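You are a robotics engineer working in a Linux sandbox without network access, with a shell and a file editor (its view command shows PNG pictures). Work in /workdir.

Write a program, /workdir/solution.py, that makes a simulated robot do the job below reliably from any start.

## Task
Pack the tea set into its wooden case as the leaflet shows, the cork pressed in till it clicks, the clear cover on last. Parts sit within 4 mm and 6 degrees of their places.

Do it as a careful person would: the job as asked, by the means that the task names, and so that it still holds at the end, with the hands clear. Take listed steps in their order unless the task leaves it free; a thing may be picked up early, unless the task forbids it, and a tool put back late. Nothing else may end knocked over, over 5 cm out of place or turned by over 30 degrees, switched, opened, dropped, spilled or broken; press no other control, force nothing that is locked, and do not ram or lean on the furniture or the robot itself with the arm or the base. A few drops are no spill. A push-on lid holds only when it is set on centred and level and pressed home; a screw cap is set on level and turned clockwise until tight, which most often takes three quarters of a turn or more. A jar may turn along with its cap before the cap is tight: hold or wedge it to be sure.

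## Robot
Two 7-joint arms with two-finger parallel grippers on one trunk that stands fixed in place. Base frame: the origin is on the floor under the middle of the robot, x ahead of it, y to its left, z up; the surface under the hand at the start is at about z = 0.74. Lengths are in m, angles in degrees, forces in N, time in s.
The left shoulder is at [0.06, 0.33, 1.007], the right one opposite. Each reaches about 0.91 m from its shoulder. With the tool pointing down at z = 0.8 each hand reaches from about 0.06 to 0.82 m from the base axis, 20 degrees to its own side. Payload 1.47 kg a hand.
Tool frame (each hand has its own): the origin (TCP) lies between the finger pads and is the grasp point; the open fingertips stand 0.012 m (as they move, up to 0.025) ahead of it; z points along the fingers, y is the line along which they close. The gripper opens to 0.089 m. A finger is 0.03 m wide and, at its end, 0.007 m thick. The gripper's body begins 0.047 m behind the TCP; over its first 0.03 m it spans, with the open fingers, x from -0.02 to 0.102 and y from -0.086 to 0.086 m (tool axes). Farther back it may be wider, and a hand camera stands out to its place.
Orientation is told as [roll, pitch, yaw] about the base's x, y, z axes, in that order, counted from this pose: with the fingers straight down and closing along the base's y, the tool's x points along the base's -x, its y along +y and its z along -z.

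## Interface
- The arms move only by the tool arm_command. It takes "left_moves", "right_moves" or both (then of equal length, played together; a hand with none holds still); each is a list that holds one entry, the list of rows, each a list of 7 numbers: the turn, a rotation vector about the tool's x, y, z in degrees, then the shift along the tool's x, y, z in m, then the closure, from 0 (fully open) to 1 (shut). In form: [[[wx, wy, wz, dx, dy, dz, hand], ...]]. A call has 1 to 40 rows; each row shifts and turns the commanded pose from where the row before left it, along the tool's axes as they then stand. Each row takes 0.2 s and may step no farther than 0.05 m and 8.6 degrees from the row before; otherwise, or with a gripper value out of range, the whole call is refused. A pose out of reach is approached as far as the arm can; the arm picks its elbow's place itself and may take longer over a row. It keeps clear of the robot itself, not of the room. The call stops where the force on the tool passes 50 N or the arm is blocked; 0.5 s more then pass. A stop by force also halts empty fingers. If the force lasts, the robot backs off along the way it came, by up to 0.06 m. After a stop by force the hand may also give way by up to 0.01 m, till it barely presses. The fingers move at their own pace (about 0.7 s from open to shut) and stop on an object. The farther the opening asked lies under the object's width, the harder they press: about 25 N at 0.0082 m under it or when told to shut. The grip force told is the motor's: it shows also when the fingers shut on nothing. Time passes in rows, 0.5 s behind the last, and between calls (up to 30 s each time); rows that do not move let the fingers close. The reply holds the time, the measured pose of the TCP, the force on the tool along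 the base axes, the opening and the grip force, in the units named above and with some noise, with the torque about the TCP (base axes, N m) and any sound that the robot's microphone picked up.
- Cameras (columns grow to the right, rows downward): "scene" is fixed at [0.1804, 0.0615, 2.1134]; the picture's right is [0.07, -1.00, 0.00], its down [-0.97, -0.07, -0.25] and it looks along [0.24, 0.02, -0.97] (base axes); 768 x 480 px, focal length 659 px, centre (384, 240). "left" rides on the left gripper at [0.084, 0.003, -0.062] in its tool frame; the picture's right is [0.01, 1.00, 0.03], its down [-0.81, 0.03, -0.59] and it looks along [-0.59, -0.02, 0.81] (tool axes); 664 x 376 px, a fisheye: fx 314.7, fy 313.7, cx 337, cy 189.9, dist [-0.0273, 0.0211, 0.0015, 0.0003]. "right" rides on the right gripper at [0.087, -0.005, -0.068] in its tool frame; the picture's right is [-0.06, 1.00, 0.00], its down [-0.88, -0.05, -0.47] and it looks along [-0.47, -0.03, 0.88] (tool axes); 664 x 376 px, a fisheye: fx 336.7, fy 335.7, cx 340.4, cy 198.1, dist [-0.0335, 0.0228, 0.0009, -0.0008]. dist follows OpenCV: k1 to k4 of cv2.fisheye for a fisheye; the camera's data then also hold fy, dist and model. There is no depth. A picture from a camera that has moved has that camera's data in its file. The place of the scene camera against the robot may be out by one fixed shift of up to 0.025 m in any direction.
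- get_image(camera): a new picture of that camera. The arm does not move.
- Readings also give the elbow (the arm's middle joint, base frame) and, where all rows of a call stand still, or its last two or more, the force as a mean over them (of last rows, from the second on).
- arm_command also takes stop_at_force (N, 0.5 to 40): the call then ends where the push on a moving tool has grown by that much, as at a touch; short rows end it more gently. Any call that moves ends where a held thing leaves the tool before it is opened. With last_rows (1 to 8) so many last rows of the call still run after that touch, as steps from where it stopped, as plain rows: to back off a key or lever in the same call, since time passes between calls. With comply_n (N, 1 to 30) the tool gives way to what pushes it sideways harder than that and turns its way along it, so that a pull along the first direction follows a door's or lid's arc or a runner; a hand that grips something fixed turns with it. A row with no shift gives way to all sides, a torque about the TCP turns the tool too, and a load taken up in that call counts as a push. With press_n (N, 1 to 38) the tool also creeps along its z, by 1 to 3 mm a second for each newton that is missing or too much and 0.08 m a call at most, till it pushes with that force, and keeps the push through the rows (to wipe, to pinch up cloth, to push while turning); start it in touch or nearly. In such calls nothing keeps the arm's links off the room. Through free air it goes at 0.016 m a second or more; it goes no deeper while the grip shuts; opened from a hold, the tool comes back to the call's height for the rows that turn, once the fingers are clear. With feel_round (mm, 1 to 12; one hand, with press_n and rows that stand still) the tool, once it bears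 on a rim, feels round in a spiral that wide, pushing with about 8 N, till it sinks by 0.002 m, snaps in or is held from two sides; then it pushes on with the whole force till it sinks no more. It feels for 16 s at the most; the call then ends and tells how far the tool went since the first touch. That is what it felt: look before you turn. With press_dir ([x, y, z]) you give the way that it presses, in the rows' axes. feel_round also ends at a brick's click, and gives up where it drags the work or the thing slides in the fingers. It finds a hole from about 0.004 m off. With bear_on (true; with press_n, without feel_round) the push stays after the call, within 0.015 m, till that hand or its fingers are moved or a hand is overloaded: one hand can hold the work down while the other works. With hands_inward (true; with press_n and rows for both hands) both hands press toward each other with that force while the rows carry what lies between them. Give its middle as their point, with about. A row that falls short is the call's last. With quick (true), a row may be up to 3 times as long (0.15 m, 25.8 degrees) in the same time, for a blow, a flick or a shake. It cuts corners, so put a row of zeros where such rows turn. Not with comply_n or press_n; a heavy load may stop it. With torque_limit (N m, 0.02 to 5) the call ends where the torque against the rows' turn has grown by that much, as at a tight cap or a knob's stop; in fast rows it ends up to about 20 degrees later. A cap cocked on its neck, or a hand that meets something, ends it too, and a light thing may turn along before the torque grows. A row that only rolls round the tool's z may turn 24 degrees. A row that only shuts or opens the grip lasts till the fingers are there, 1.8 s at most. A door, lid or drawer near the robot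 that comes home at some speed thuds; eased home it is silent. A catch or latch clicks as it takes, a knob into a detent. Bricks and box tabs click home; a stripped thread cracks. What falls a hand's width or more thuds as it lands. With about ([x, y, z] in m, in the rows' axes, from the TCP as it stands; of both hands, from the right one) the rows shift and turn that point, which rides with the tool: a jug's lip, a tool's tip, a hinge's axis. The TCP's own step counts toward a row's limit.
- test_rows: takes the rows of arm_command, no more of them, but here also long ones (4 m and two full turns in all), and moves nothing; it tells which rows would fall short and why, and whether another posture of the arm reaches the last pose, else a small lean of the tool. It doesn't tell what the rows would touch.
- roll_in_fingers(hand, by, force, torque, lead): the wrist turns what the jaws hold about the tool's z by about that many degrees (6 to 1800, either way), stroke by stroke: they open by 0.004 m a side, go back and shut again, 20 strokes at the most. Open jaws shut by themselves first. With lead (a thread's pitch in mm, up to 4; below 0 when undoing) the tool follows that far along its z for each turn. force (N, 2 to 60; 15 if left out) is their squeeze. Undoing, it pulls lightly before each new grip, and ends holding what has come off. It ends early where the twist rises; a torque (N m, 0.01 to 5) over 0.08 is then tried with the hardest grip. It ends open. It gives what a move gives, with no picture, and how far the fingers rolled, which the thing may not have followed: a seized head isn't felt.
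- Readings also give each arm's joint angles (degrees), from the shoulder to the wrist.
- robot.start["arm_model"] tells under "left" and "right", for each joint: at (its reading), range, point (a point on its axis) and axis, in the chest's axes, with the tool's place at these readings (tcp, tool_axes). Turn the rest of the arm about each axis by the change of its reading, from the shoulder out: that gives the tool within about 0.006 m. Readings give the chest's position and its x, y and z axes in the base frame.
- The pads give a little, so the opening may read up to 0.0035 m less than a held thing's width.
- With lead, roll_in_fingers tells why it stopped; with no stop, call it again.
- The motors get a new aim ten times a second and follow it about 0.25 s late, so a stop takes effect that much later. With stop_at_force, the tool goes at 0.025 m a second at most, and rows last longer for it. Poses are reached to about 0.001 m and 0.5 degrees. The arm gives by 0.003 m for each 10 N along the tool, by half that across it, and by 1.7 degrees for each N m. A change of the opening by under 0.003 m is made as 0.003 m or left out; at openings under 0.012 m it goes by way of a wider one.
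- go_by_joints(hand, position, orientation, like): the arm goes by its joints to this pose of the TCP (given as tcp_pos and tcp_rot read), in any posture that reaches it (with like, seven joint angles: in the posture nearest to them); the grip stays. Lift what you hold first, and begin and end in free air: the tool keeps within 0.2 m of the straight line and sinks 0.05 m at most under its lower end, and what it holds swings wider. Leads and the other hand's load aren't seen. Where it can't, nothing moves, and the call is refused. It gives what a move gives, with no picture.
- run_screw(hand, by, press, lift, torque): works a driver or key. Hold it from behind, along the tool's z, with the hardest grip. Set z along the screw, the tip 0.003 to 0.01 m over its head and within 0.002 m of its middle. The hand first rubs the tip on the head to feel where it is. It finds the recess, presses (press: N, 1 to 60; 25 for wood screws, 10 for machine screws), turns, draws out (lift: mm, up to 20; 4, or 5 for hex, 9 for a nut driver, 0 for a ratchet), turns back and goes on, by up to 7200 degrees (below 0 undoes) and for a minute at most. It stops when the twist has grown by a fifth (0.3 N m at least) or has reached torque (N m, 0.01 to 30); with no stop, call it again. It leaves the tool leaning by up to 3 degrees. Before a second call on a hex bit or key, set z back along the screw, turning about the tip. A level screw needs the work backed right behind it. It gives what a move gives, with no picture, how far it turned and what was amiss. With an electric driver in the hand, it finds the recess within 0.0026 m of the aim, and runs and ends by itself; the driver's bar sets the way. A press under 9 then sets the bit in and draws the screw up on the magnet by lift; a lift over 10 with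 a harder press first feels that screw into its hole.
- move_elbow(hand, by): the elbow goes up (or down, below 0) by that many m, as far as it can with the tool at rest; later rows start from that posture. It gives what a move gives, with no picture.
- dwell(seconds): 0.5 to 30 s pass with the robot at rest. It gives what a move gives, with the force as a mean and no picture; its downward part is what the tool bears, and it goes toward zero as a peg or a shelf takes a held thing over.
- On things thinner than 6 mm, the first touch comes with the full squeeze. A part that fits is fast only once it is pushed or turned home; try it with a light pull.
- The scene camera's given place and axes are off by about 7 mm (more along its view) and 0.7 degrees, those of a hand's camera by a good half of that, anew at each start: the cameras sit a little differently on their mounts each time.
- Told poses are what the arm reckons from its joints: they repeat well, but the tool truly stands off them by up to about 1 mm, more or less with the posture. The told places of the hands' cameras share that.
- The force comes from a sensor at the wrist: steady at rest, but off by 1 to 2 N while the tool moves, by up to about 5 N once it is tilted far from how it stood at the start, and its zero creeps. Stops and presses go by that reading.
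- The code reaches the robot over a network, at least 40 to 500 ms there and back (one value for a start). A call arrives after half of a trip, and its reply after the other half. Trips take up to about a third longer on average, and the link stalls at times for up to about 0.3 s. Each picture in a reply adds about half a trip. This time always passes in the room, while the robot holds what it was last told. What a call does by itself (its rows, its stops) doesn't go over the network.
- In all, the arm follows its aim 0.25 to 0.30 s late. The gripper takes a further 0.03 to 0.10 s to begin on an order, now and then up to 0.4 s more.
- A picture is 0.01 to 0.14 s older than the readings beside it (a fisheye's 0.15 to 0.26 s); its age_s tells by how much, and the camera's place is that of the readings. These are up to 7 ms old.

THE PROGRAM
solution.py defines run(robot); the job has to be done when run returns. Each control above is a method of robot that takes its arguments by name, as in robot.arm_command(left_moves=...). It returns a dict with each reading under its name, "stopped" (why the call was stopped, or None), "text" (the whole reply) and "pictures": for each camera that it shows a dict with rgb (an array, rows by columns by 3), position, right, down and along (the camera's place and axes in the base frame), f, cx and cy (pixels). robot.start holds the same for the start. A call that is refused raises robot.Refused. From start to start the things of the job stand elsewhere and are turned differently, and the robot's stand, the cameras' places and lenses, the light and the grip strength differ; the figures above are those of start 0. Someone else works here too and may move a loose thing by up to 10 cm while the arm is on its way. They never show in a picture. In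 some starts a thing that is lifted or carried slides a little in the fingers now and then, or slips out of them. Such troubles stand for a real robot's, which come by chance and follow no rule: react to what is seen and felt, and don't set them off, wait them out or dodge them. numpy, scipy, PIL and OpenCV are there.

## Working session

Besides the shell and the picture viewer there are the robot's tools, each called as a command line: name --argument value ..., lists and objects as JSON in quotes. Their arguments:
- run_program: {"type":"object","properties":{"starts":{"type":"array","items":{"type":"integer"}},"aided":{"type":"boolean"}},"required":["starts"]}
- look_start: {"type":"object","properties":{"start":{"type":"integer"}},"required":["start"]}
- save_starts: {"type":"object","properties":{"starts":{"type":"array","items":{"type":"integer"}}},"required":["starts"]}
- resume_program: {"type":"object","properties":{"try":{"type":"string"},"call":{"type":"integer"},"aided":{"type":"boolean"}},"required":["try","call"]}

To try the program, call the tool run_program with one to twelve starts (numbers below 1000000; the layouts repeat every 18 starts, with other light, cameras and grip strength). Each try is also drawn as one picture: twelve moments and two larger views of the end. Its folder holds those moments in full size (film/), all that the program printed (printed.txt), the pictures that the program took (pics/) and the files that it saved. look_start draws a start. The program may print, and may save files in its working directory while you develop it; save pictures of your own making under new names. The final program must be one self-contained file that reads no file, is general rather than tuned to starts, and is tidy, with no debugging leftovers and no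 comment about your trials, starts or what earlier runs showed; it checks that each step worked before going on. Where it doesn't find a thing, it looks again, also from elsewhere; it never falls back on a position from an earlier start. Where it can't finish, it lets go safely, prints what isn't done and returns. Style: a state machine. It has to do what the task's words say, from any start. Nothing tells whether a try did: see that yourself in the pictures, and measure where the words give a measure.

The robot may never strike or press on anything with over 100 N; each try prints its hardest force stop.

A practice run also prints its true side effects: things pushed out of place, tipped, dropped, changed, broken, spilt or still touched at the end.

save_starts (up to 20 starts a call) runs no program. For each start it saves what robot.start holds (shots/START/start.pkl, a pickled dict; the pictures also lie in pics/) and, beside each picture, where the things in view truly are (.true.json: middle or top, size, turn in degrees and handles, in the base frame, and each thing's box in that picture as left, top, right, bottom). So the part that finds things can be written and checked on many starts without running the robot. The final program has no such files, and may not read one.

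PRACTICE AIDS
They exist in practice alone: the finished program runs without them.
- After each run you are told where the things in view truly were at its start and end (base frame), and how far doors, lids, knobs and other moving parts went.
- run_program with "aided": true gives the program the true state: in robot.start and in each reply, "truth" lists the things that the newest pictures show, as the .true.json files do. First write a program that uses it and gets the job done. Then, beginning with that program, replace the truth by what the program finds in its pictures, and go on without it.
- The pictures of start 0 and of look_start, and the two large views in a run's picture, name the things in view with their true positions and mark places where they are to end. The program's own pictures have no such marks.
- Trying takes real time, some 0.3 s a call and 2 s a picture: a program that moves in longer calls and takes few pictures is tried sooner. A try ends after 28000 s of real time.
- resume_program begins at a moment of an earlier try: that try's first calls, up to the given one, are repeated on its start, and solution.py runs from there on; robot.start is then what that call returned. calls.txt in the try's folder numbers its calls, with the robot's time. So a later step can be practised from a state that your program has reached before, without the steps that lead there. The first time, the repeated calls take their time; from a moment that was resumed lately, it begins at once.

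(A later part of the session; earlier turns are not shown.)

View /workdir/my/a.png

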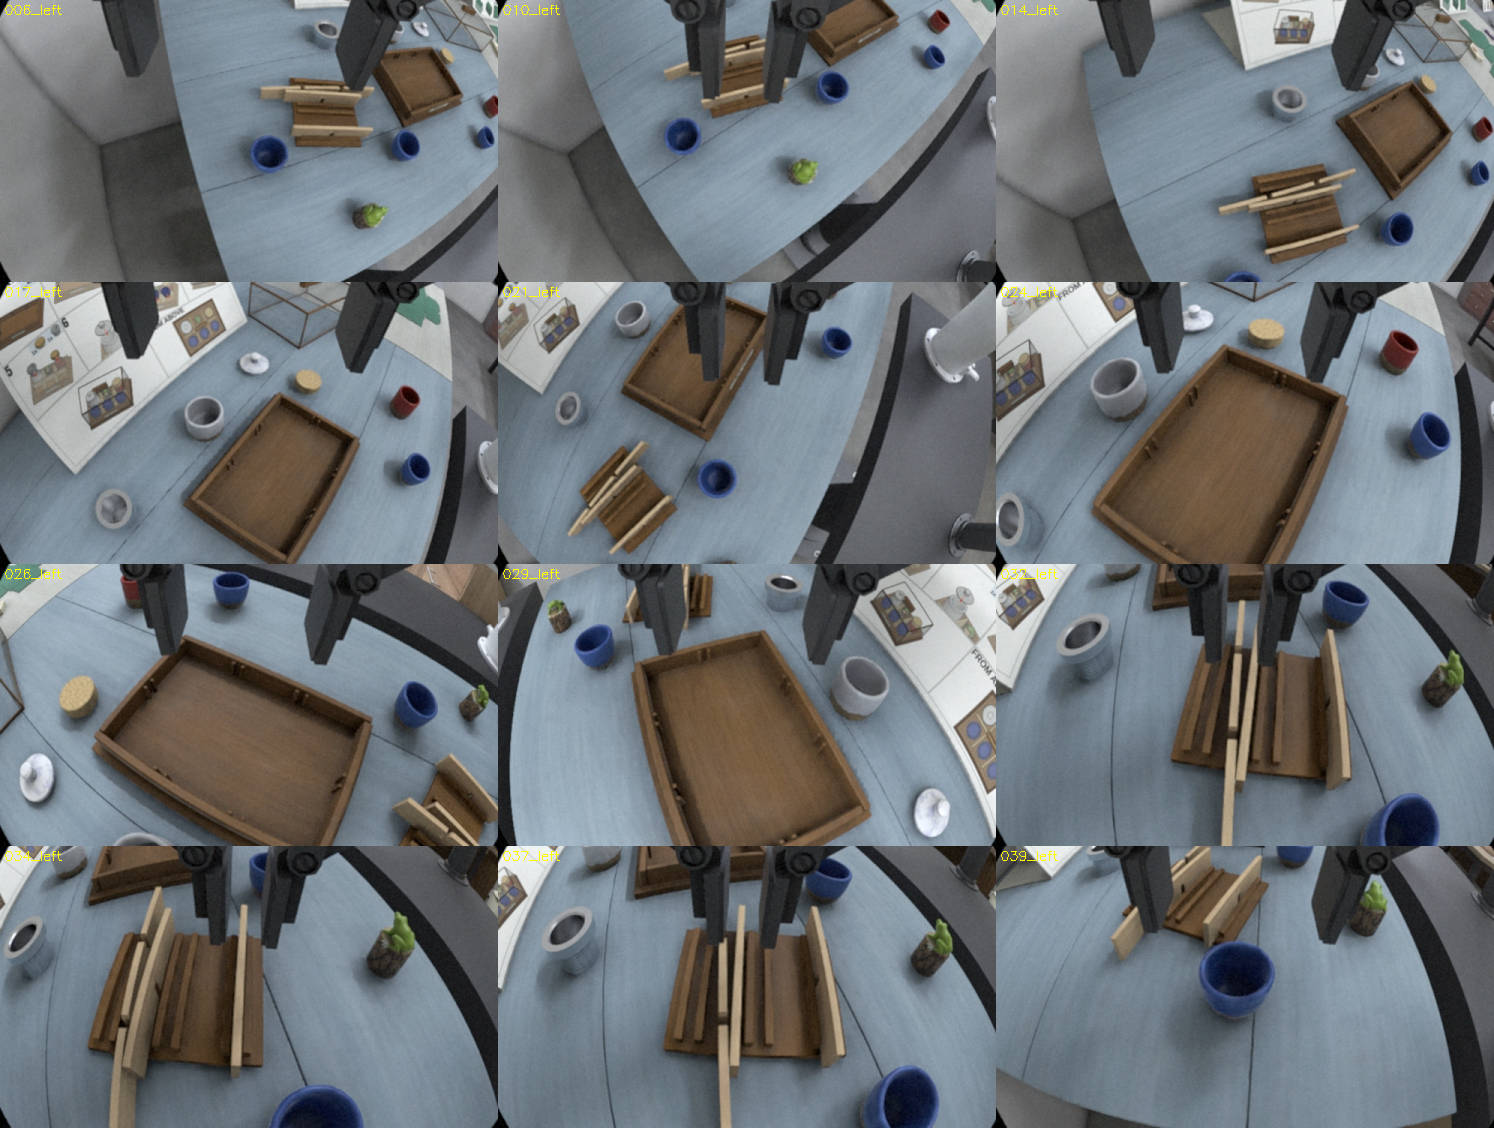

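run_program --starts '[0,1,2,3,4,5,6,7,8,9,11,12]' --aided true

```text
start 0: the program ran to its end; ended at 132 s after 70 calls; force stops 0; side effects: none; picture: runs/008_start0/film.png
truly, at the start (base frame, m): long divider middle [0.718, 0.432, 0.759], turned -82.0 degrees; short divider middle [0.622, 0.404, 0.759], turned 97.0 degrees; short divider middle [0.645, 0.423, 0.759], turned 99.0 degrees; small blue cup middle [0.642, 0.305, 0.76], turned 48.0 degrees; small blue cup middle [0.4, -0.094, 0.76], turned -153.0 degrees; small blue cup middle [0.475, -0.173, 0.76], turned 92.0 degrees; white brewing mug middle [0.425, -0.216, 0.762], turned 172.0 degrees; steel infuser middle [0.526, 0.401, 0.759], turned -149.0 degrees; white mug lid middle [0.549, 0.307, 0.755], turned 66.0 degrees; small red caddy middle [0.436, 0.13, 0.764], turned -102.0 degrees; tea frog middle [0.431, 0.023, 0.766], turned -156.0 degrees; clear cover middle [0.63, -0.137, 0.794], turned -81.0 degrees; cork stopper middle [0.478, 0.288, 0.751], turned 72.0 degrees; tea set case middle [0.607, 0.131, 0.755], turned -97.0 degrees; divider rest middle [0.664, 0.41, 0.747], turned -83.0 degrees
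truly, at the end (base frame, m): long divider middle [0.718, 0.432, 0.759], turned -82.0 degrees; short divider middle [0.622, 0.404, 0.759], turned 97.0 degrees; short divider middle [0.645, 0.423, 0.759], turned 99.0 degrees; small blue cup middle [0.642, 0.305, 0.76], turned 48.0 degrees; small blue cup middle [0.4, -0.094, 0.76], turned -153.0 degrees; small blue cup middle [0.475, -0.173, 0.76], turned 92.0 degrees; white brewing mug middle [0.425, -0.216, 0.762], turned 172.0 degrees; steel infuser middle [0.526, 0.401, 0.759], turned -149.0 degrees; white mug lid middle [0.549, 0.307, 0.755], turned 66.0 degrees; small red caddy middle [0.436, 0.13, 0.764], turned -102.0 degrees; tea frog middle [0.431, 0.023, 0.766], turned -156.0 degrees; clear cover middle [0.63, -0.137, 0.794], turned -81.0 degrees; cork stopper middle [0.478, 0.288, 0.751], turned 72.0 degrees; tea set case middle [0.607, 0.131, 0.755], turned -97.0 degrees; leaflet middle [0.913, 0.076, 0.873], turned -98.0 degrees; tea brick middle [0.589, -0.492, 0.749], turned -2.0 degrees
truly, parts that move: green mailer left front ear turns from 90 (shut) to 0 (open) degrees: -0 at the start, -0 to -0 on the way, -0 at the end; green mailer left inner wall turns from 90 (shut) to 0 (open) degrees: -0 at the start, -0 to -0 on the way, -0 at the end; green mailer left wall top turns from 90 (shut) to 0 (open) degrees: -0 at the start, -0 to -0 on the way, -0 at the end

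start 1: the program ran to its end; ended at 127 s after 70 calls; force stops 0; side effects: none; picture: runs/008_start1/film.png
truly, at the start (base frame, m): long divider middle [0.519, 0.602, 0.757], turned -77.0 degrees; short divider middle [0.444, 0.584, 0.757], turned 99.0 degrees; short divider middle [0.492, 0.591, 0.757], turned 99.0 degrees; small blue cup middle [0.62, 0.458, 0.758], turned 176.0 degrees; small blue cup middle [0.368, 0.178, 0.758], turned -116.0 degrees; small blue cup middle [0.503, 0.036, 0.758], turned 71.0 degrees; white brewing mug middle [0.344, 0.259, 0.76], turned -86.0 degrees; steel infuser middle [0.336, 0.675, 0.757], turned -154.0 degrees; white mug lid middle [0.375, 0.55, 0.752], turned -44.0 degrees; small red caddy middle [0.306, 0.456, 0.762], turned 18.0 degrees; tea frog middle [0.414, -0.054, 0.764], turned -57.0 degrees; clear cover middle [0.65, 0.081, 0.796], turned -76.0 degrees; cork stopper middle [0.597, 0.632, 0.747], turned 103.0 degrees; divider rest middle [0.492, 0.591, 0.743], turned -81.0 degrees; tea set case middle [0.515, 0.319, 0.752], turned -77.0 degrees
truly, at the end (base frame, m): long divider middle [0.519, 0.602, 0.757], turned -77.0 degrees; short divider middle [0.444, 0.584, 0.757], turned 99.0 degrees; short divider middle [0.492, 0.591, 0.757], turned 99.0 degrees; small blue cup middle [0.62, 0.458, 0.758], turned 176.0 degrees; small blue cup middle [0.368, 0.178, 0.758], turned -116.0 degrees; small blue cup middle [0.503, 0.036, 0.758], turned 71.0 degrees; white brewing mug middle [0.344, 0.259, 0.76], turned -86.0 degrees; steel infuser middle [0.336, 0.675, 0.757], turned -154.0 degrees; white mug lid middle [0.375, 0.55, 0.752], turned -44.0 degrees; small red caddy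 middle [0.306, 0.456, 0.762], turned 18.0 degrees; tea frog middle [0.414, -0.054, 0.764], turned -57.0 degrees; clear cover middle [0.65, 0.081, 0.796], turned -76.0 degrees; cork stopper middle [0.597, 0.632, 0.747], turned 103.0 degrees; green mailer left inner wall middle [0.58, -0.329, 0.737], turned to -0.0 degrees (shut 90.0, open 0.0); green mailer left wall top middle [0.588, -0.364, 0.737], turned to -0.0 degrees (shut 90.0, open 0.0); divider rest middle [0.492, 0.591, 0.743], turned -81.0 degrees
truly, parts that move: green mailer left front ear turns from 90 (shut) to 0 (open) degrees: -0 at the start, -0 to -0 on the way, -0 at the end; green mailer front wall turns from 90 (shut) to 0 (open) degrees: 0 at the start, 0 to 0 on the way, 0 at the end; green mailer left inner wall turns from 90 (shut) to 0 (open) degrees: -0 at the start, -0 to -0 on the way, -0 at the end; green mailer left wall top turns from 90 (shut) to 0 (open) degrees: -0 at the start, -0 to -0 on the way, -0 at the end

start 2: the program ran to its end; ended at 143 s after 70 calls; force stops 0; side effects: none; picture: runs/008_start2/film.png
truly, at the start (base frame, m): long divider middle [0.489, 0.572, 0.754], turned -60.0 degrees; short divider middle [0.436, 0.538, 0.754], turned -61.0 degrees; short divider middle [0.473, 0.558, 0.754], turned 119.0 degrees; small blue cup middle [0.452, 0.412, 0.754], turned -131.0 degrees; small blue cup middle [0.297, 0.283, 0.754], turned 105.0 degrees; small blue cup middle [0.365, 0.027, 0.754], turned -161.0 degrees; white brewing mug middle [0.306, 0.423, 0.756], turned 24.0 degrees; steel infuser middle [0.387, -0.148, 0.754], turned -170.0 degrees; white mug lid middle [0.411, -0.059, 0.749], turned -41.0 degrees;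 small red caddy middle [0.343, 0.59, 0.758], turned -49.0 degrees; tea frog middle [0.33, 0.156, 0.76], turned -19.0 degrees; clear cover middle [0.582, -0.131, 0.787], turned 89.0 degrees; cork stopper middle [0.659, 0.201, 0.745], turned 120.0 degrees; tea set case middle [0.483, 0.238, 0.749], turned -52.0 degrees; divider rest middle [0.473, 0.558, 0.742], turned -61.0 degrees
truly, at the end (base frame, m): short divider middle [0.436, 0.538, 0.754], turned -61.0 degrees; small blue cup middle [0.452, 0.412, 0.754], turned -131.0 degrees; small blue cup middle [0.297, 0.283, 0.754], turned 105.0 degrees; small blue cup middle [0.365, 0.027, 0.754], turned -161.0 degrees; white brewing mug middle [0.306, 0.423, 0.756], turned 24.0 degrees; steel infuser middle [0.466, -0.135, 0.754], turned -171.0 degrees; white mug lid middle [0.411, -0.059, 0.749], turned -41.0 degrees; small red caddy middle [0.343, 0.59, 0.758], turned -49.0 degrees; tea frog middle [0.33, 0.156, 0.76], turned -19.0 degrees; clear cover middle [0.582, -0.131, 0.787], turned 89.0 degrees; cork stopper middle [0.659, 0.201, 0.745], turned 120.0 degrees; tea brick middle [0.6, -0.379, 0.743], turned -47.0 degrees; green mailer left inner wall middle [0.471, -0.416, 0.737], turned to -0.0 degrees (shut 90.0, open 0.0); divider rest middle [0.473, 0.558, 0.742], turned -61.0 degrees; green mailer left wall top middle [0.475, -0.452, 0.737], turned to -0.0 degrees (shut 90.0, open 0.0); green mailer left back ear middle [0.562, -0.495, 0.737], turned to 0.0 degrees (shut 90.0, open 0.0)
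truly, parts that move: green mailer left front ear turns from 90 (shut) to 0 (open) degrees: -0 at the start, -0 to -0 on the way, -0 at the end; green mailer left wall top turns from 90 (shut) to 0 (open) degrees: -0 at the start, -0 to -0 on the way, -0 at the end; green mailer left inner wall turns from 90 (shut) to 0 (open) degrees: -0 at the start, -0 to -0 on the way, -0 at the end; green mailer left back ear turns from 90 (shut) to 0 (open) degrees: 0 at the start, 0 to 0 on the way, 0 at the end

start 3: the program ran to its end; ended at 118 s after 70 calls; force stops 0; side effects: none; picture: runs/008_start3/film.png
truly, at the start (base frame, m): long divider middle [0.62, 0.364, 0.762], turned -76.0 degrees; short divider middle [0.553, 0.357, 0.762], turned 96.0 degrees; short divider middle [0.582, 0.356, 0.762], turned 98.0 degrees; small blue cup middle [0.627, 0.157, 0.763], turned -97.0 degrees; small blue cup middle [0.433, 0.332, 0.763], turned 150.0 degrees; small blue cup middle [0.284, -0.053, 0.763], turned 43.0 degrees; white brewing mug middle [0.312, -0.15, 0.765], turned -109.0 degrees; steel infuser middle [0.26, -0.207, 0.762], turned 38.0 degrees; white mug lid middle [0.371, -0.066, 0.757], turned -21.0 degrees; small red caddy middle [0.439, 0.473, 0.767], turned -116.0 degrees; tea frog middle [0.335, 0.197, 0.769], turned 3.0 degrees; clear cover middle [0.528, -0.192, 0.799], turned -115.0 degrees; cork stopper middle [0.324, 0.033, 0.752], turned -164.0 degrees; tea set case middle [0.474, 0.1, 0.757], turned -95.0 degrees; divider rest middle [0.599, 0.361, 0.748], turned -84.0 degrees; leaflet middle [0.8, 0.037, 0.874], turned -95.0 degrees
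truly, at the end (base frame, m): long divider middle [0.62, 0.364, 0.762], turned -76.0 degrees; short divider middle [0.553, 0.357, 0.762], turned 96.0 degrees; short divider middle [0.582, 0.356, 0.762], turned 98.0 degrees; small blue cup middle [0.627, 0.157, 0.763], turned -97.0 degrees; small blue cup middle [0.433, 0.332, 0.763], turned 150.0 degrees; small blue cup middle [0.284, -0.053, 0.763], turned 43.0 degrees; white brewing mug middle [0.312, -0.15, 0.765], turned -109.0 degrees; steel infuser middle [0.26, -0.207, 0.762], turned 38.0 degrees; white mug lid middle [0.371, -0.066, 0.757], turned -21.0 degrees; small red caddy middle [0.439, 0.473, 0.767], turned -116.0 degrees; tea frog middle [0.335, 0.197, 0.769], turned 3.0 degrees; clear cover middle [0.528, -0.192, 0.799], turned -115.0 degrees; cork stopper middle [0.324, 0.033, 0.752], turned -164.0 degrees; tea set case middle [0.474, 0.1, 0.757], turned -95.0 degrees; leaflet middle [0.8, 0.037, 0.874], turned -95.0 degrees; tea brick middle [0.482, -0.512, 0.749], turned 28.0 degrees
truly, parts that move: green mailer left inner wall turns from 90 (shut) to 0 (open) degrees: -0 at the start, -0 to -0 on the way, -0 at the end; green mailer left wall top turns from 90 (shut) to 0 (open) degrees: -0 at the start, -0 to -0 on the way, -0 at the end; green mailer left outer wall turns from 90 (shut) to 0 (open) degrees: -0 at the start, -0 to -0 on the way, -0 at the end

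start 4: the program ran to its end; ended at 123 s after 70 calls; force stops 0; side effects: none; picture: runs/008_start4/film.png
truly, at the start (base frame, m): long divider middle [0.408, 0.534, 0.766], turned -62.0 degrees; short divider middle [0.344, 0.496, 0.766], turned 119.0 degrees; short divider middle [0.385, 0.519, 0.766], turned 119.0 degrees; small blue cup middle [0.573, 0.091, 0.767], turned 82.0 degrees; small blue cup middle [0.408, 0.086, 0.767], turned 124.0 degrees; small blue cup middle [0.266, 0.64, 0.767], turned 55.0 degrees; white brewing mug middle [0.495, 0.041, 0.77], turned -60.0 degrees; steel infuser middle [0.263, 0.459, 0.766], turned 142.0 degrees; white mug lid middle [0.321, 0.012, 0.762], turned -35.0 degrees; small red caddy middle [0.346, 0.179, 0.772], turned 27.0 degrees; tea frog middle [0.313, 0.347, 0.774], turned -109.0 degrees; clear cover middle [0.634, -0.128, 0.804], turned 11.0 degrees; cork stopper middle [0.611, 0.334, 0.757], turned 60.0 degrees; divider rest middle [0.385, 0.519, 0.753], turned -61.0 degrees; tea set case middle [0.473, 0.282, 0.762], turned -74.0 degrees
truly, at the end (base frame, m): long divider middle [0.408, 0.534, 0.766], turned -62.0 degrees; short divider middle [0.344, 0.496, 0.766], turned 119.0 degrees; short divider middle [0.385, 0.519, 0.766], turned 119.0 degrees; small blue cup middle [0.573, 0.091, 0.767], turned 82.0 degrees; small blue cup middle [0.408, 0.086, 0.767], turned 124.0 degrees; small blue cup middle [0.266, 0.64, 0.767], turned 55.0 degrees; white brewing mug middle [0.495, 0.041, 0.77], turned -60.0 degrees; steel infuser middle [0.263, 0.459, 0.766], turned 142.0 degrees; white mug lid middle [0.321, 0.012, 0.762], turned -35.0 degrees; small red caddy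 middle [0.346, 0.179, 0.772], turned 27.0 degrees; tea frog middle [0.313, 0.347, 0.774], turned -109.0 degrees; clear cover middle [0.634, -0.128, 0.804], turned 11.0 degrees; cork stopper middle [0.611, 0.334, 0.757], turned 60.0 degrees; tea brick middle [0.626, -0.319, 0.754], turned 7.0 degrees; divider rest middle [0.385, 0.519, 0.753], turned -61.0 degrees; green mailer left inner wall middle [0.5, -0.382, 0.747], turned to -0.0 degrees (shut 90.0, open 0.0)
truly, parts that move: green mailer left front ear turns from 90 (shut) to 0 (open) degrees: -0 at the start, -0 to -0 on the way, -0 at the end; green mailer front wall turns from 90 (shut) to 0 (open) degrees: 0 at the start, 0 to 0 on the way, 0 at the end; green mailer left inner wall turns from 90 (shut) to 0 (open) degrees: -0 at the start, -0 to -0 on the way, -0 at the end; green mailer left lid wing turns from 90 (shut) to 0 (open) degrees: 0 at the start, 0 to 0 on the way, 0 at the end

start 5: the program ran to its end; ended at 143 s after 71 calls; force stops 0; side effects: none; picture: runs/008_start5/film.png
truly, at the start (base frame, m): long divider middle [0.663, 0.336, 0.761], turned -113.0 degrees; short divider middle [0.586, 0.353, 0.761], turned 62.0 degrees; short divider middle [0.617, 0.353, 0.761], turned 68.0 degrees; small blue cup middle [0.774, 0.302, 0.762], turned 46.0 degrees; small blue cup middle [0.37, -0.031, 0.762], turned -17.0 degrees; small blue cup middle [0.447, 0.482, 0.762], turned 154.0 degrees; white brewing mug middle [0.47, -0.12, 0.764], turned -4.0 degrees; steel infuser middle [0.477, 0.368, 0.761], turned 88.0 degrees; white mug lid middle [0.322, -0.175, 0.756], turned -155.0 degrees; small red caddy middle [0.709, 0.098, 0.766], turned -169.0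 degrees; tea frog middle [0.353, 0.095, 0.769], turned 173.0 degrees; clear cover middle [0.584, -0.327, 0.8], turned -60.0 degrees; cork stopper middle [0.433, 0.228, 0.751], turned -32.0 degrees; tea set case middle [0.563, 0.075, 0.756], turned -72.0 degrees; divider rest middle [0.617, 0.353, 0.747], turned -112.0 degrees
truly, at the end (base frame, m): long divider middle [0.663, 0.336, 0.761], turned -113.0 degrees; short divider middle [0.586, 0.353, 0.761], turned 62.0 degrees; short divider middle [0.617, 0.353, 0.761], turned 68.0 degrees; small blue cup middle [0.774, 0.302, 0.762], turned 46.0 degrees; small blue cup middle [0.37, -0.031, 0.762], turned -17.0 degrees; small blue cup middle [0.447, 0.482, 0.762], turned 154.0 degrees; white brewing mug middle [0.47, -0.12, 0.764], turned -4.0 degrees; steel infuser middle [0.477, 0.368, 0.761], turned 88.0 degrees; white mug lid middle [0.322, -0.175, 0.756], turned -155.0 degrees; small red caddy middle [0.709, 0.098, 0.766], turned -169.0 degrees; tea frog middle [0.353, 0.095, 0.769], turned 173.0 degrees; clear cover middle [0.584, -0.327, 0.8], turned -60.0 degrees; cork stopper middle [0.433, 0.228, 0.751], turned -32.0 degrees; tea brick middle [0.528, -0.522, 0.748], turned -41.0 degrees; green mailer left inner wall middle [0.374, -0.544, 0.741], turned to -0.0 degrees (shut 90.0, open 0.0); green mailer left wall top middle [0.369, -0.58, 0.741], turned to -0.0 degrees (shut 90.0, open 0.0)
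truly, parts that move: green mailer left inner wall turns from 90 (shut) to 0 (open) degrees: -0 at the start, -0 to -0 on the way, -0 at the end; green mailer left wall top turns from 90 (shut) to 0 (open) degrees: -0 at the start, -0 to -0 on the way, -0 at the end; green mailer left front ear turns from 90 (shut) to 0 (open) degrees: -0 at the start, -0 to -0 on the way, -0 at the end

start 6: the program ran to its end; ended at 129 s after 71 calls; force stops 0; side effects: none; picture: runs/008_start6/film.png
truly, at the start (base frame, m): long divider middle [0.746, 0.252, 0.758], turned -86.0 degrees; short divider middle [0.677, 0.273, 0.758], turned 92.0 degrees; short divider middle [0.724, 0.274, 0.758], turned 93.0 degrees; small blue cup middle [0.409, -0.243, 0.758], turned 113.0 degrees; small blue cup middle [0.394, 0.17, 0.758], turned 17.0 degrees; small blue cup middle [0.56, 0.269, 0.758], turned 21.0 degrees; white brewing mug middle [0.703, 0.112, 0.761], turned -95.0 degrees; steel infuser middle [0.453, 0.289, 0.758], turned -36.0 degrees; white mug lid middle [0.358, -0.038, 0.753], turned 95.0 degrees; small red caddy middle [0.494, 0.399, 0.763], turned -30.0 degrees; tea frog middle [0.371, 0.089, 0.765], turned -166.0 degrees; clear cover middle [0.566, -0.225, 0.795], turned 75.0 degrees; cork stopper middle [0.462, -0.156, 0.748], turned 87.0 degrees; tea set case middle [0.557, 0.035, 0.753], turned -102.0 degrees; divider rest middle [0.724, 0.274, 0.744], turned -88.0 degrees
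truly, at the end (base frame, m): long divider middle [0.746, 0.252, 0.758], turned -86.0 degrees; short divider middle [0.677, 0.273, 0.758], turned 92.0 degrees; short divider middle [0.724, 0.274, 0.758], turned 93.0 degrees; small blue cup middle [0.409, -0.243, 0.758], turned 113.0 degrees; small blue cup middle [0.394, 0.17, 0.758], turned 17.0 degrees; small blue cup middle [0.56, 0.269, 0.758], turned 21.0 degrees; white brewing mug middle [0.703, 0.112, 0.761], turned -95.0 degrees; steel infuser middle [0.453, 0.289, 0.758], turned -36.0 degrees; white mug lid middle [0.358, -0.038, 0.753], turned 95.0 degrees; small red caddy middle [0.494, 0.399, 0.763], turned -30.0 degrees; tea frog middle [0.371, 0.089, 0.765], turned -166.0 degrees; clear cover middle [0.566, -0.225, 0.795], turned 75.0 degrees; cork stopper middle [0.462, -0.156, 0.748], turned 87.0 degrees; tea set case middle [0.557, 0.035, 0.753], turned -102.0 degrees; tea brick middle [0.489, -0.574, 0.746], turned -54.0 degrees; leaflet middle [0.878, -0.004, 0.869], turned -102.0 degrees
truly, parts that move: green mailer left inner wall turns from 90 (shut) to 0 (open) degrees: -0 at the start, -0 to -0 on the way, -0 at the end; green mailer left wall top turns from 90 (shut) to 0 (open) degrees: -0 at the start, -0 to -0 on the way, -0 at the end; green mailer left outer wall turns from 90 (shut) to 0 (open) degrees: -0 at the start, -0 to -0 on the way, -0 at the end

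start 7: the program ran to its end; ended at 127 s after 64 calls; force stops 0; side effects: none; picture: runs/008_start7/film.png
truly, at the start (base frame, m): long divider middle [0.44, 0.641, 0.764], turned -65.0 degrees; short divider middle [0.356, 0.601, 0.764], turned 115.0 degrees; short divider middle [0.398, 0.621, 0.764], turned 115.0 degrees; small blue cup middle [0.639, 0.428, 0.765], turned -69.0 degrees; small blue cup middle [0.337, 0.419, 0.765], turned -57.0 degrees; small blue cup middle [0.505, 0.014, 0.765], turned -118.0 degrees; white brewing mug middle [0.533, -0.088, 0.767], turned -135.0 degrees; steel infuser middle [0.433, -0.085, 0.764], turned 82.0 degrees; white mug lid middle [0.282, 0.613, 0.759], turned -141.0 degrees; small red caddy middle [0.465, 0.14, 0.769], turned -117.0 degrees; tea frog middle [0.371, 0.276, 0.771], turned -87.0 degrees; clear cover middle [0.643, 0.104, 0.801], turned -74.0 degrees; cork stopper middle [0.364, 0.116, 0.754], turned 29.0 degrees; divider rest middle [0.398, 0.621, 0.75], turned -65.0 degrees; tea set case middle [0.51, 0.341, 0.759], turned -72.0 degrees; tea brick middle [0.718, -0.25, 0.752], turned -50.0 degrees
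truly, at the end (base frame, m): long divider middle [0.44, 0.641, 0.764], turned -65.0 degrees; short divider middle [0.356, 0.601, 0.764], turned 115.0 degrees; short divider middle [0.398, 0.621, 0.764], turned 115.0 degrees; small blue cup middle [0.639, 0.428, 0.765], turned -69.0 degrees; small blue cup middle [0.337, 0.419, 0.765], turned -57.0 degrees; small blue cup middle [0.505, 0.014, 0.765], turned -118.0 degrees; white brewing mug middle [0.533, -0.088, 0.767], turned -135.0 degrees; steel infuser middle [0.433, -0.085, 0.764], turned 82.0 degrees; white mug lid middle [0.282, 0.613, 0.759], turned -141.0 degrees; small red caddy middle [0.465, 0.14, 0.769], turned -117.0 degrees; tea frog middle [0.371, 0.276, 0.771], turned -87.0 degrees; clear cover middle [0.643, 0.104, 0.801], turned -74.0 degrees; cork stopper middle [0.364, 0.116, 0.754], turned 29.0 degrees; green mailer left inner wall middle [0.576, -0.353, 0.745], turned to -0.0 degrees (shut 90.0, open 0.0); divider rest middle [0.398, 0.621, 0.75], turned -65.0 degrees; tea brick middle [0.718, -0.25, 0.752], turned -50.0 degrees
truly, parts that move: green mailer left front ear turns from 90 (shut) to 0 (open) degrees: -0 at the start, -0 to -0 on the way, -0 at the end; green mailer left inner wall turns from 90 (shut) to 0 (open) degrees: -0 at the start, -0 to -0 on the way, -0 at the end; green mailer left wall top turns from 90 (shut) to 0 (open) degrees: -0 at the start, -0 to -0 on the way, -0 at the end

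start 8: the program ran to its end; ended at 126 s after 64 calls; force stops 0; side effects: none; picture: runs/008_start8/film.png
truly, at the start (base frame, m): long divider middle [0.516, 0.618, 0.767], turned -77.0 degrees; short divider middle [0.429, 0.598, 0.767], turned 103.0 degrees; short divider middle [0.472, 0.608, 0.767], turned 103.0 degrees; small blue cup middle [0.339, 0.63, 0.768], turned 79.0 degrees; small blue cup middle [0.35, 0.542, 0.768], turned -65.0 degrees; small blue cup middle [0.295, 0.468, 0.768], turned 96.0 degrees; white brewing mug middle [0.362, 0.106, 0.77], turned 74.0 degrees; steel infuser middle [0.288, 0.733, 0.767], turned 84.0 degrees; white mug lid middle [0.445, -0.044, 0.762], turned 26.0 degrees; small red caddy middle [0.4, 0.033, 0.772], turned -49.0 degrees; tea frog middle [0.659, 0.243, 0.774], turned 46.0 degrees; clear cover middle [0.537, 0.137, 0.803], turned -70.0 degrees; cork stopper middle [0.328, 0.317, 0.758], turned 44.0 degrees; tea set case middle [0.455, 0.384, 0.762], turned -73.0 degrees; divider rest middle [0.472, 0.608, 0.754], turned -77.0 degrees
truly, at the end (base frame, m): long divider middle [0.516, 0.618, 0.767], turned -77.0 degrees; short divider middle [0.429, 0.598, 0.767], turned 103.0 degrees; short divider middle [0.472, 0.608, 0.767], turned 103.0 degrees; small blue cup middle [0.339, 0.63, 0.768], turned 79.0 degrees; small blue cup middle [0.35, 0.542, 0.768], turned -65.0 degrees; small blue cup middle [0.295, 0.468, 0.768], turned 96.0 degrees; white brewing mug middle [0.362, 0.106, 0.77], turned 74.0 degrees; steel infuser middle [0.288, 0.733, 0.767], turned 84.0 degrees; white mug lid middle [0.445, -0.044, 0.762], turned 26.0 degrees; small red caddy middle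 [0.4, 0.033, 0.772], turned -49.0 degrees; tea frog middle [0.659, 0.243, 0.774], turned 46.0 degrees; clear cover middle [0.537, 0.137, 0.803], turned -70.0 degrees; cork stopper middle [0.328, 0.317, 0.758], turned 44.0 degrees; green mailer left inner wall middle [0.529, -0.263, 0.749], turned to -0.0 degrees (shut 90.0, open 0.0); tea brick middle [0.647, -0.196, 0.755], turned 27.0 degrees; green mailer left wall top middle [0.538, -0.297, 0.749], turned to -0.0 degrees (shut 90.0, open 0.0)
truly, parts that move: green mailer front wall turns from 90 (shut) to 0 (open) degrees: 0 at the start, 0 to 0 on the way, 0 at the end; green mailer left front ear turns from 90 (shut) to 0 (open) degrees: -0 at the start, -0 to -0 on the way, -0 at the end; green mailer left inner wall turns from 90 (shut) to 0 (open) degrees: -0 at the start, -0 to -0 on the way, -0 at the end; green mailer left wall top turns from 90 (shut) to 0 (open) degrees: -0 at the start, -0 to -0 on the way, -0 at the end

start 9: the program ran to its end; ended at 120 s after 70 calls; force stops 0; side effects: none; picture: runs/008_start9/film.png
truly, at the start (base frame, m): long divider middle [0.66, 0.37, 0.767], turned -105.0 degrees; short divider middle [0.576, 0.393, 0.767], turned -105.0 degrees; short divider middle [0.618, 0.382, 0.767], turned -106.0 degrees; small blue cup middle [0.371, 0.229, 0.767], turned 96.0 degrees; small blue cup middle [0.393, -0.089, 0.767], turned -69.0 degrees; small blue cup middle [0.379, 0.107, 0.767], turned 62.0 degrees; white brewing mug middle [0.345, -0.266, 0.77], turned -166.0 degrees; steel infuser middle [0.419, 0.479, 0.767], turned 125.0 degrees; white mug lid middle [0.385, 0.013, 0.762], turned -157.0 degrees; small red caddy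 middle [0.686, 0.029, 0.771], turned -116.0 degrees; tea frog middle [0.518, 0.429, 0.774], turned 130.0 degrees; clear cover middle [0.545, -0.177, 0.802], turned 152.0 degrees; cork stopper middle [0.386, 0.367, 0.758], turned -21.0 degrees; tea set case middle [0.536, 0.126, 0.762], turned -104.0 degrees; divider rest middle [0.618, 0.382, 0.754], turned -105.0 degrees; leaflet middle [0.837, 0.074, 0.88], turned -98.0 degrees
truly, at the end (base frame, m): long divider middle [0.66, 0.37, 0.767], turned -105.0 degrees; short divider middle [0.576, 0.393, 0.767], turned -105.0 degrees; short divider middle [0.618, 0.382, 0.767], turned -106.0 degrees; small blue cup middle [0.371, 0.229, 0.767], turned 96.0 degrees; small blue cup middle [0.393, -0.089, 0.767], turned -69.0 degrees; small blue cup middle [0.379, 0.107, 0.767], turned 62.0 degrees; white brewing mug middle [0.345, -0.266, 0.77], turned -166.0 degrees; steel infuser middle [0.419, 0.479, 0.767], turned 125.0 degrees; white mug lid middle [0.385, 0.013, 0.762], turned -157.0 degrees; small red caddy middle [0.686, 0.029, 0.771], turned -116.0 degrees; tea frog middle [0.518, 0.429, 0.774], turned 130.0 degrees; clear cover middle [0.545, -0.177, 0.802], turned 152.0 degrees; cork stopper middle [0.386, 0.367, 0.758], turned -21.0 degrees; tea set case middle [0.536, 0.126, 0.762], turned -104.0 degrees; tea brick middle [0.514, -0.496, 0.756], turned -66.0 degrees; leaflet middle [0.837, 0.074, 0.88], turned -98.0 degrees
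truly, parts that move: green mailer left inner wall turns from 90 (shut) to 0 (open) degrees: -0 at the start, -0 to -0 on the way, -0 at the end; green mailer left wall top turns from 90 (shut) to 0 (open) degrees: -0 at the start, -0 to -0 on the way, -0 at the end; green mailer left outer wall turns from 90 (shut) to 0 (open) degrees: -0 at the start, -0 to -0 on the way, -0 at the end

start 11: the program ran to its end; ended at 137 s after 70 calls; force stops 0; side effects: none; picture: runs/008_start11/film.png
truly, at the start (base frame, m): long divider middle [0.514, 0.51, 0.765], turned -94.0 degrees; short divider middle [0.449, 0.515, 0.765], turned -100.0 degrees; short divider middle [0.492, 0.508, 0.765], turned 80.0 degrees; small blue cup middle [0.352, 0.385, 0.766], turned 168.0 degrees; small blue cup middle [0.329, 0.539, 0.766], turned 174.0 degrees; small blue cup middle [0.322, -0.035, 0.766], turned -44.0 degrees; white brewing mug middle [0.307, 0.111, 0.768], turned -161.0 degrees; steel infuser middle [0.305, 0.208, 0.765], turned 117.0 degrees; white mug lid middle [0.323, -0.124, 0.761], turned -77.0 degrees; small red caddy middle [0.293, 0.348, 0.77], turned 71.0 degrees; tea frog middle [0.238, 0.612, 0.772], turned -1.0 degrees; clear cover middle [0.539, -0.026, 0.801], turned 80.0 degrees; cork stopper middle [0.399, -0.117, 0.757], turned 109.0 degrees; tea set case middle [0.475, 0.236, 0.761], turned -74.0 degrees; divider rest middle [0.492, 0.508, 0.753], turned -100.0 degrees; leaflet middle [0.759, 0.226, 0.879], turned -73.0 degrees
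truly, at the end (base frame, m): long divider middle [0.514, 0.51, 0.765], turned -94.0 degrees; short divider middle [0.449, 0.515, 0.765], turned -100.0 degrees; short divider middle [0.492, 0.508, 0.765], turned 80.0 degrees; small blue cup middle [0.352, 0.385, 0.766], turned 168.0 degrees; small blue cup middle [0.329, 0.539, 0.766], turned 174.0 degrees; small blue cup middle [0.322, -0.035, 0.766], turned -44.0 degrees; white brewing mug middle [0.307, 0.111, 0.768], turned -161.0 degrees; steel infuser middle [0.305, 0.208, 0.765], turned 117.0 degrees; white mug lid middle [0.323, -0.124, 0.761], turned -77.0 degrees; small red caddy middle [0.293, 0.348, 0.77], turned 71.0 degrees; tea frog middle [0.238, 0.612, 0.772], turned -1.0 degrees; clear cover middle [0.539, -0.026, 0.801], turned 80.0 degrees; cork stopper middle [0.399, -0.117, 0.757], turned 109.0 degrees; green mailer left inner wall middle [0.485, -0.413, 0.747], turned to -0.0 degrees (shut 90.0, open 0.0); tea brick middle [0.613, -0.354, 0.754], turned 54.0 degrees; divider rest middle [0.492, 0.508, 0.753], turned -100.0 degrees
truly, parts that move: green mailer left front ear turns from 90 (shut) to 0 (open) degrees: -0 at the start, -0 to -0 on the way, -0 at the end; green mailer left wall top turns from 90 (shut) to 0 (open) degrees: -0 at the start, -0 to -0 on the way, -0 at the end; green mailer left inner wall turns from 90 (shut) to 0 (open) degrees: -0 at the start, -0 to -0 on the way, -0 at the end

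start 12: the program ran to its end; ended at 145 s after 70 calls; force stops 0; side effects: none; picture: runs/008_start12/film.png
truly, at the start (base frame, m): long divider middle [0.742, 0.477, 0.766], turned -89.0 degrees; short divider middle [0.642, 0.479, 0.767], turned 90.0 degrees; short divider middle [0.685, 0.479, 0.767], turned 90.0 degrees; small blue cup middle [0.416, 0.231, 0.767], turned -131.0 degrees; small blue cup middle [0.511, 0.01, 0.767], turned 68.0 degrees; small blue cup middle [0.441, 0.051, 0.767], turned 98.0 degrees; white brewing mug middle [0.731, 0.244, 0.769], turned -71.0 degrees; steel infuser middle [0.507, 0.49, 0.767], turned 10.0 degrees; white mug lid middle [0.421, -0.084, 0.762], turned 133.0 degrees; small red caddy middle [0.519, -0.123, 0.771], turned -70.0 degrees; tea frog middle [0.44, 0.549, 0.773], turned 152.0 degrees; clear cover middle [0.676, -0.04, 0.802], turned -99.0 degrees; cork stopper middle [0.435, 0.412, 0.758], turned -48.0 degrees; divider rest middle [0.685, 0.479, 0.754], turned -90.0 degrees; tea set case middle [0.586, 0.223, 0.762], turned -76.0 degrees
truly, at the end (base frame, m): long divider middle [0.742, 0.477, 0.766], turned -89.0 degrees; short divider middle [0.642, 0.479, 0.767], turned 90.0 degrees; short divider middle [0.685, 0.479, 0.767], turned 90.0 degrees; small blue cup middle [0.416, 0.231, 0.767], turned -131.0 degrees; small blue cup middle [0.511, 0.01, 0.767], turned 68.0 degrees; small blue cup middle [0.441, 0.051, 0.767], turned 98.0 degrees; white brewing mug middle [0.731, 0.244, 0.769], turned -71.0 degrees; steel infuser middle [0.507, 0.49, 0.767], turned 10.0 degrees; white mug lid middle [0.448, -0.145, 0.762], turned 134.0 degrees; small red caddy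 middle [0.519, -0.123, 0.771], turned -70.0 degrees; tea frog middle [0.44, 0.549, 0.773], turned 152.0 degrees; clear cover middle [0.676, -0.04, 0.802], turned -99.0 degrees; cork stopper middle [0.435, 0.412, 0.758], turned -48.0 degrees; tea set case middle [0.586, 0.223, 0.762], turned -76.0 degrees; tea brick middle [0.705, -0.384, 0.756], turned -25.0 degrees; leaflet middle [0.9, 0.274, 0.88], turned -81.0 degrees
truly, parts that move: green mailer left front ear turns from 90 (shut) to 0 (open) degrees: -0 at the start, -0 to -0 on the way, -0 at the end; green mailer front wall turns from 90 (shut) to 0 (open) degrees: 0 at the start, 0 to 0 on the way, 0 at the end; green mailer left wall top turns from 90 (shut) to 0 (open) degrees: -0 at the start, -0 to -0 on the way, -0 at the end; green mailer left inner wall turns from 90 (shut) to 0 (open) degrees: -0 at the start, -0 to -0 on the way, -0 at the end
```

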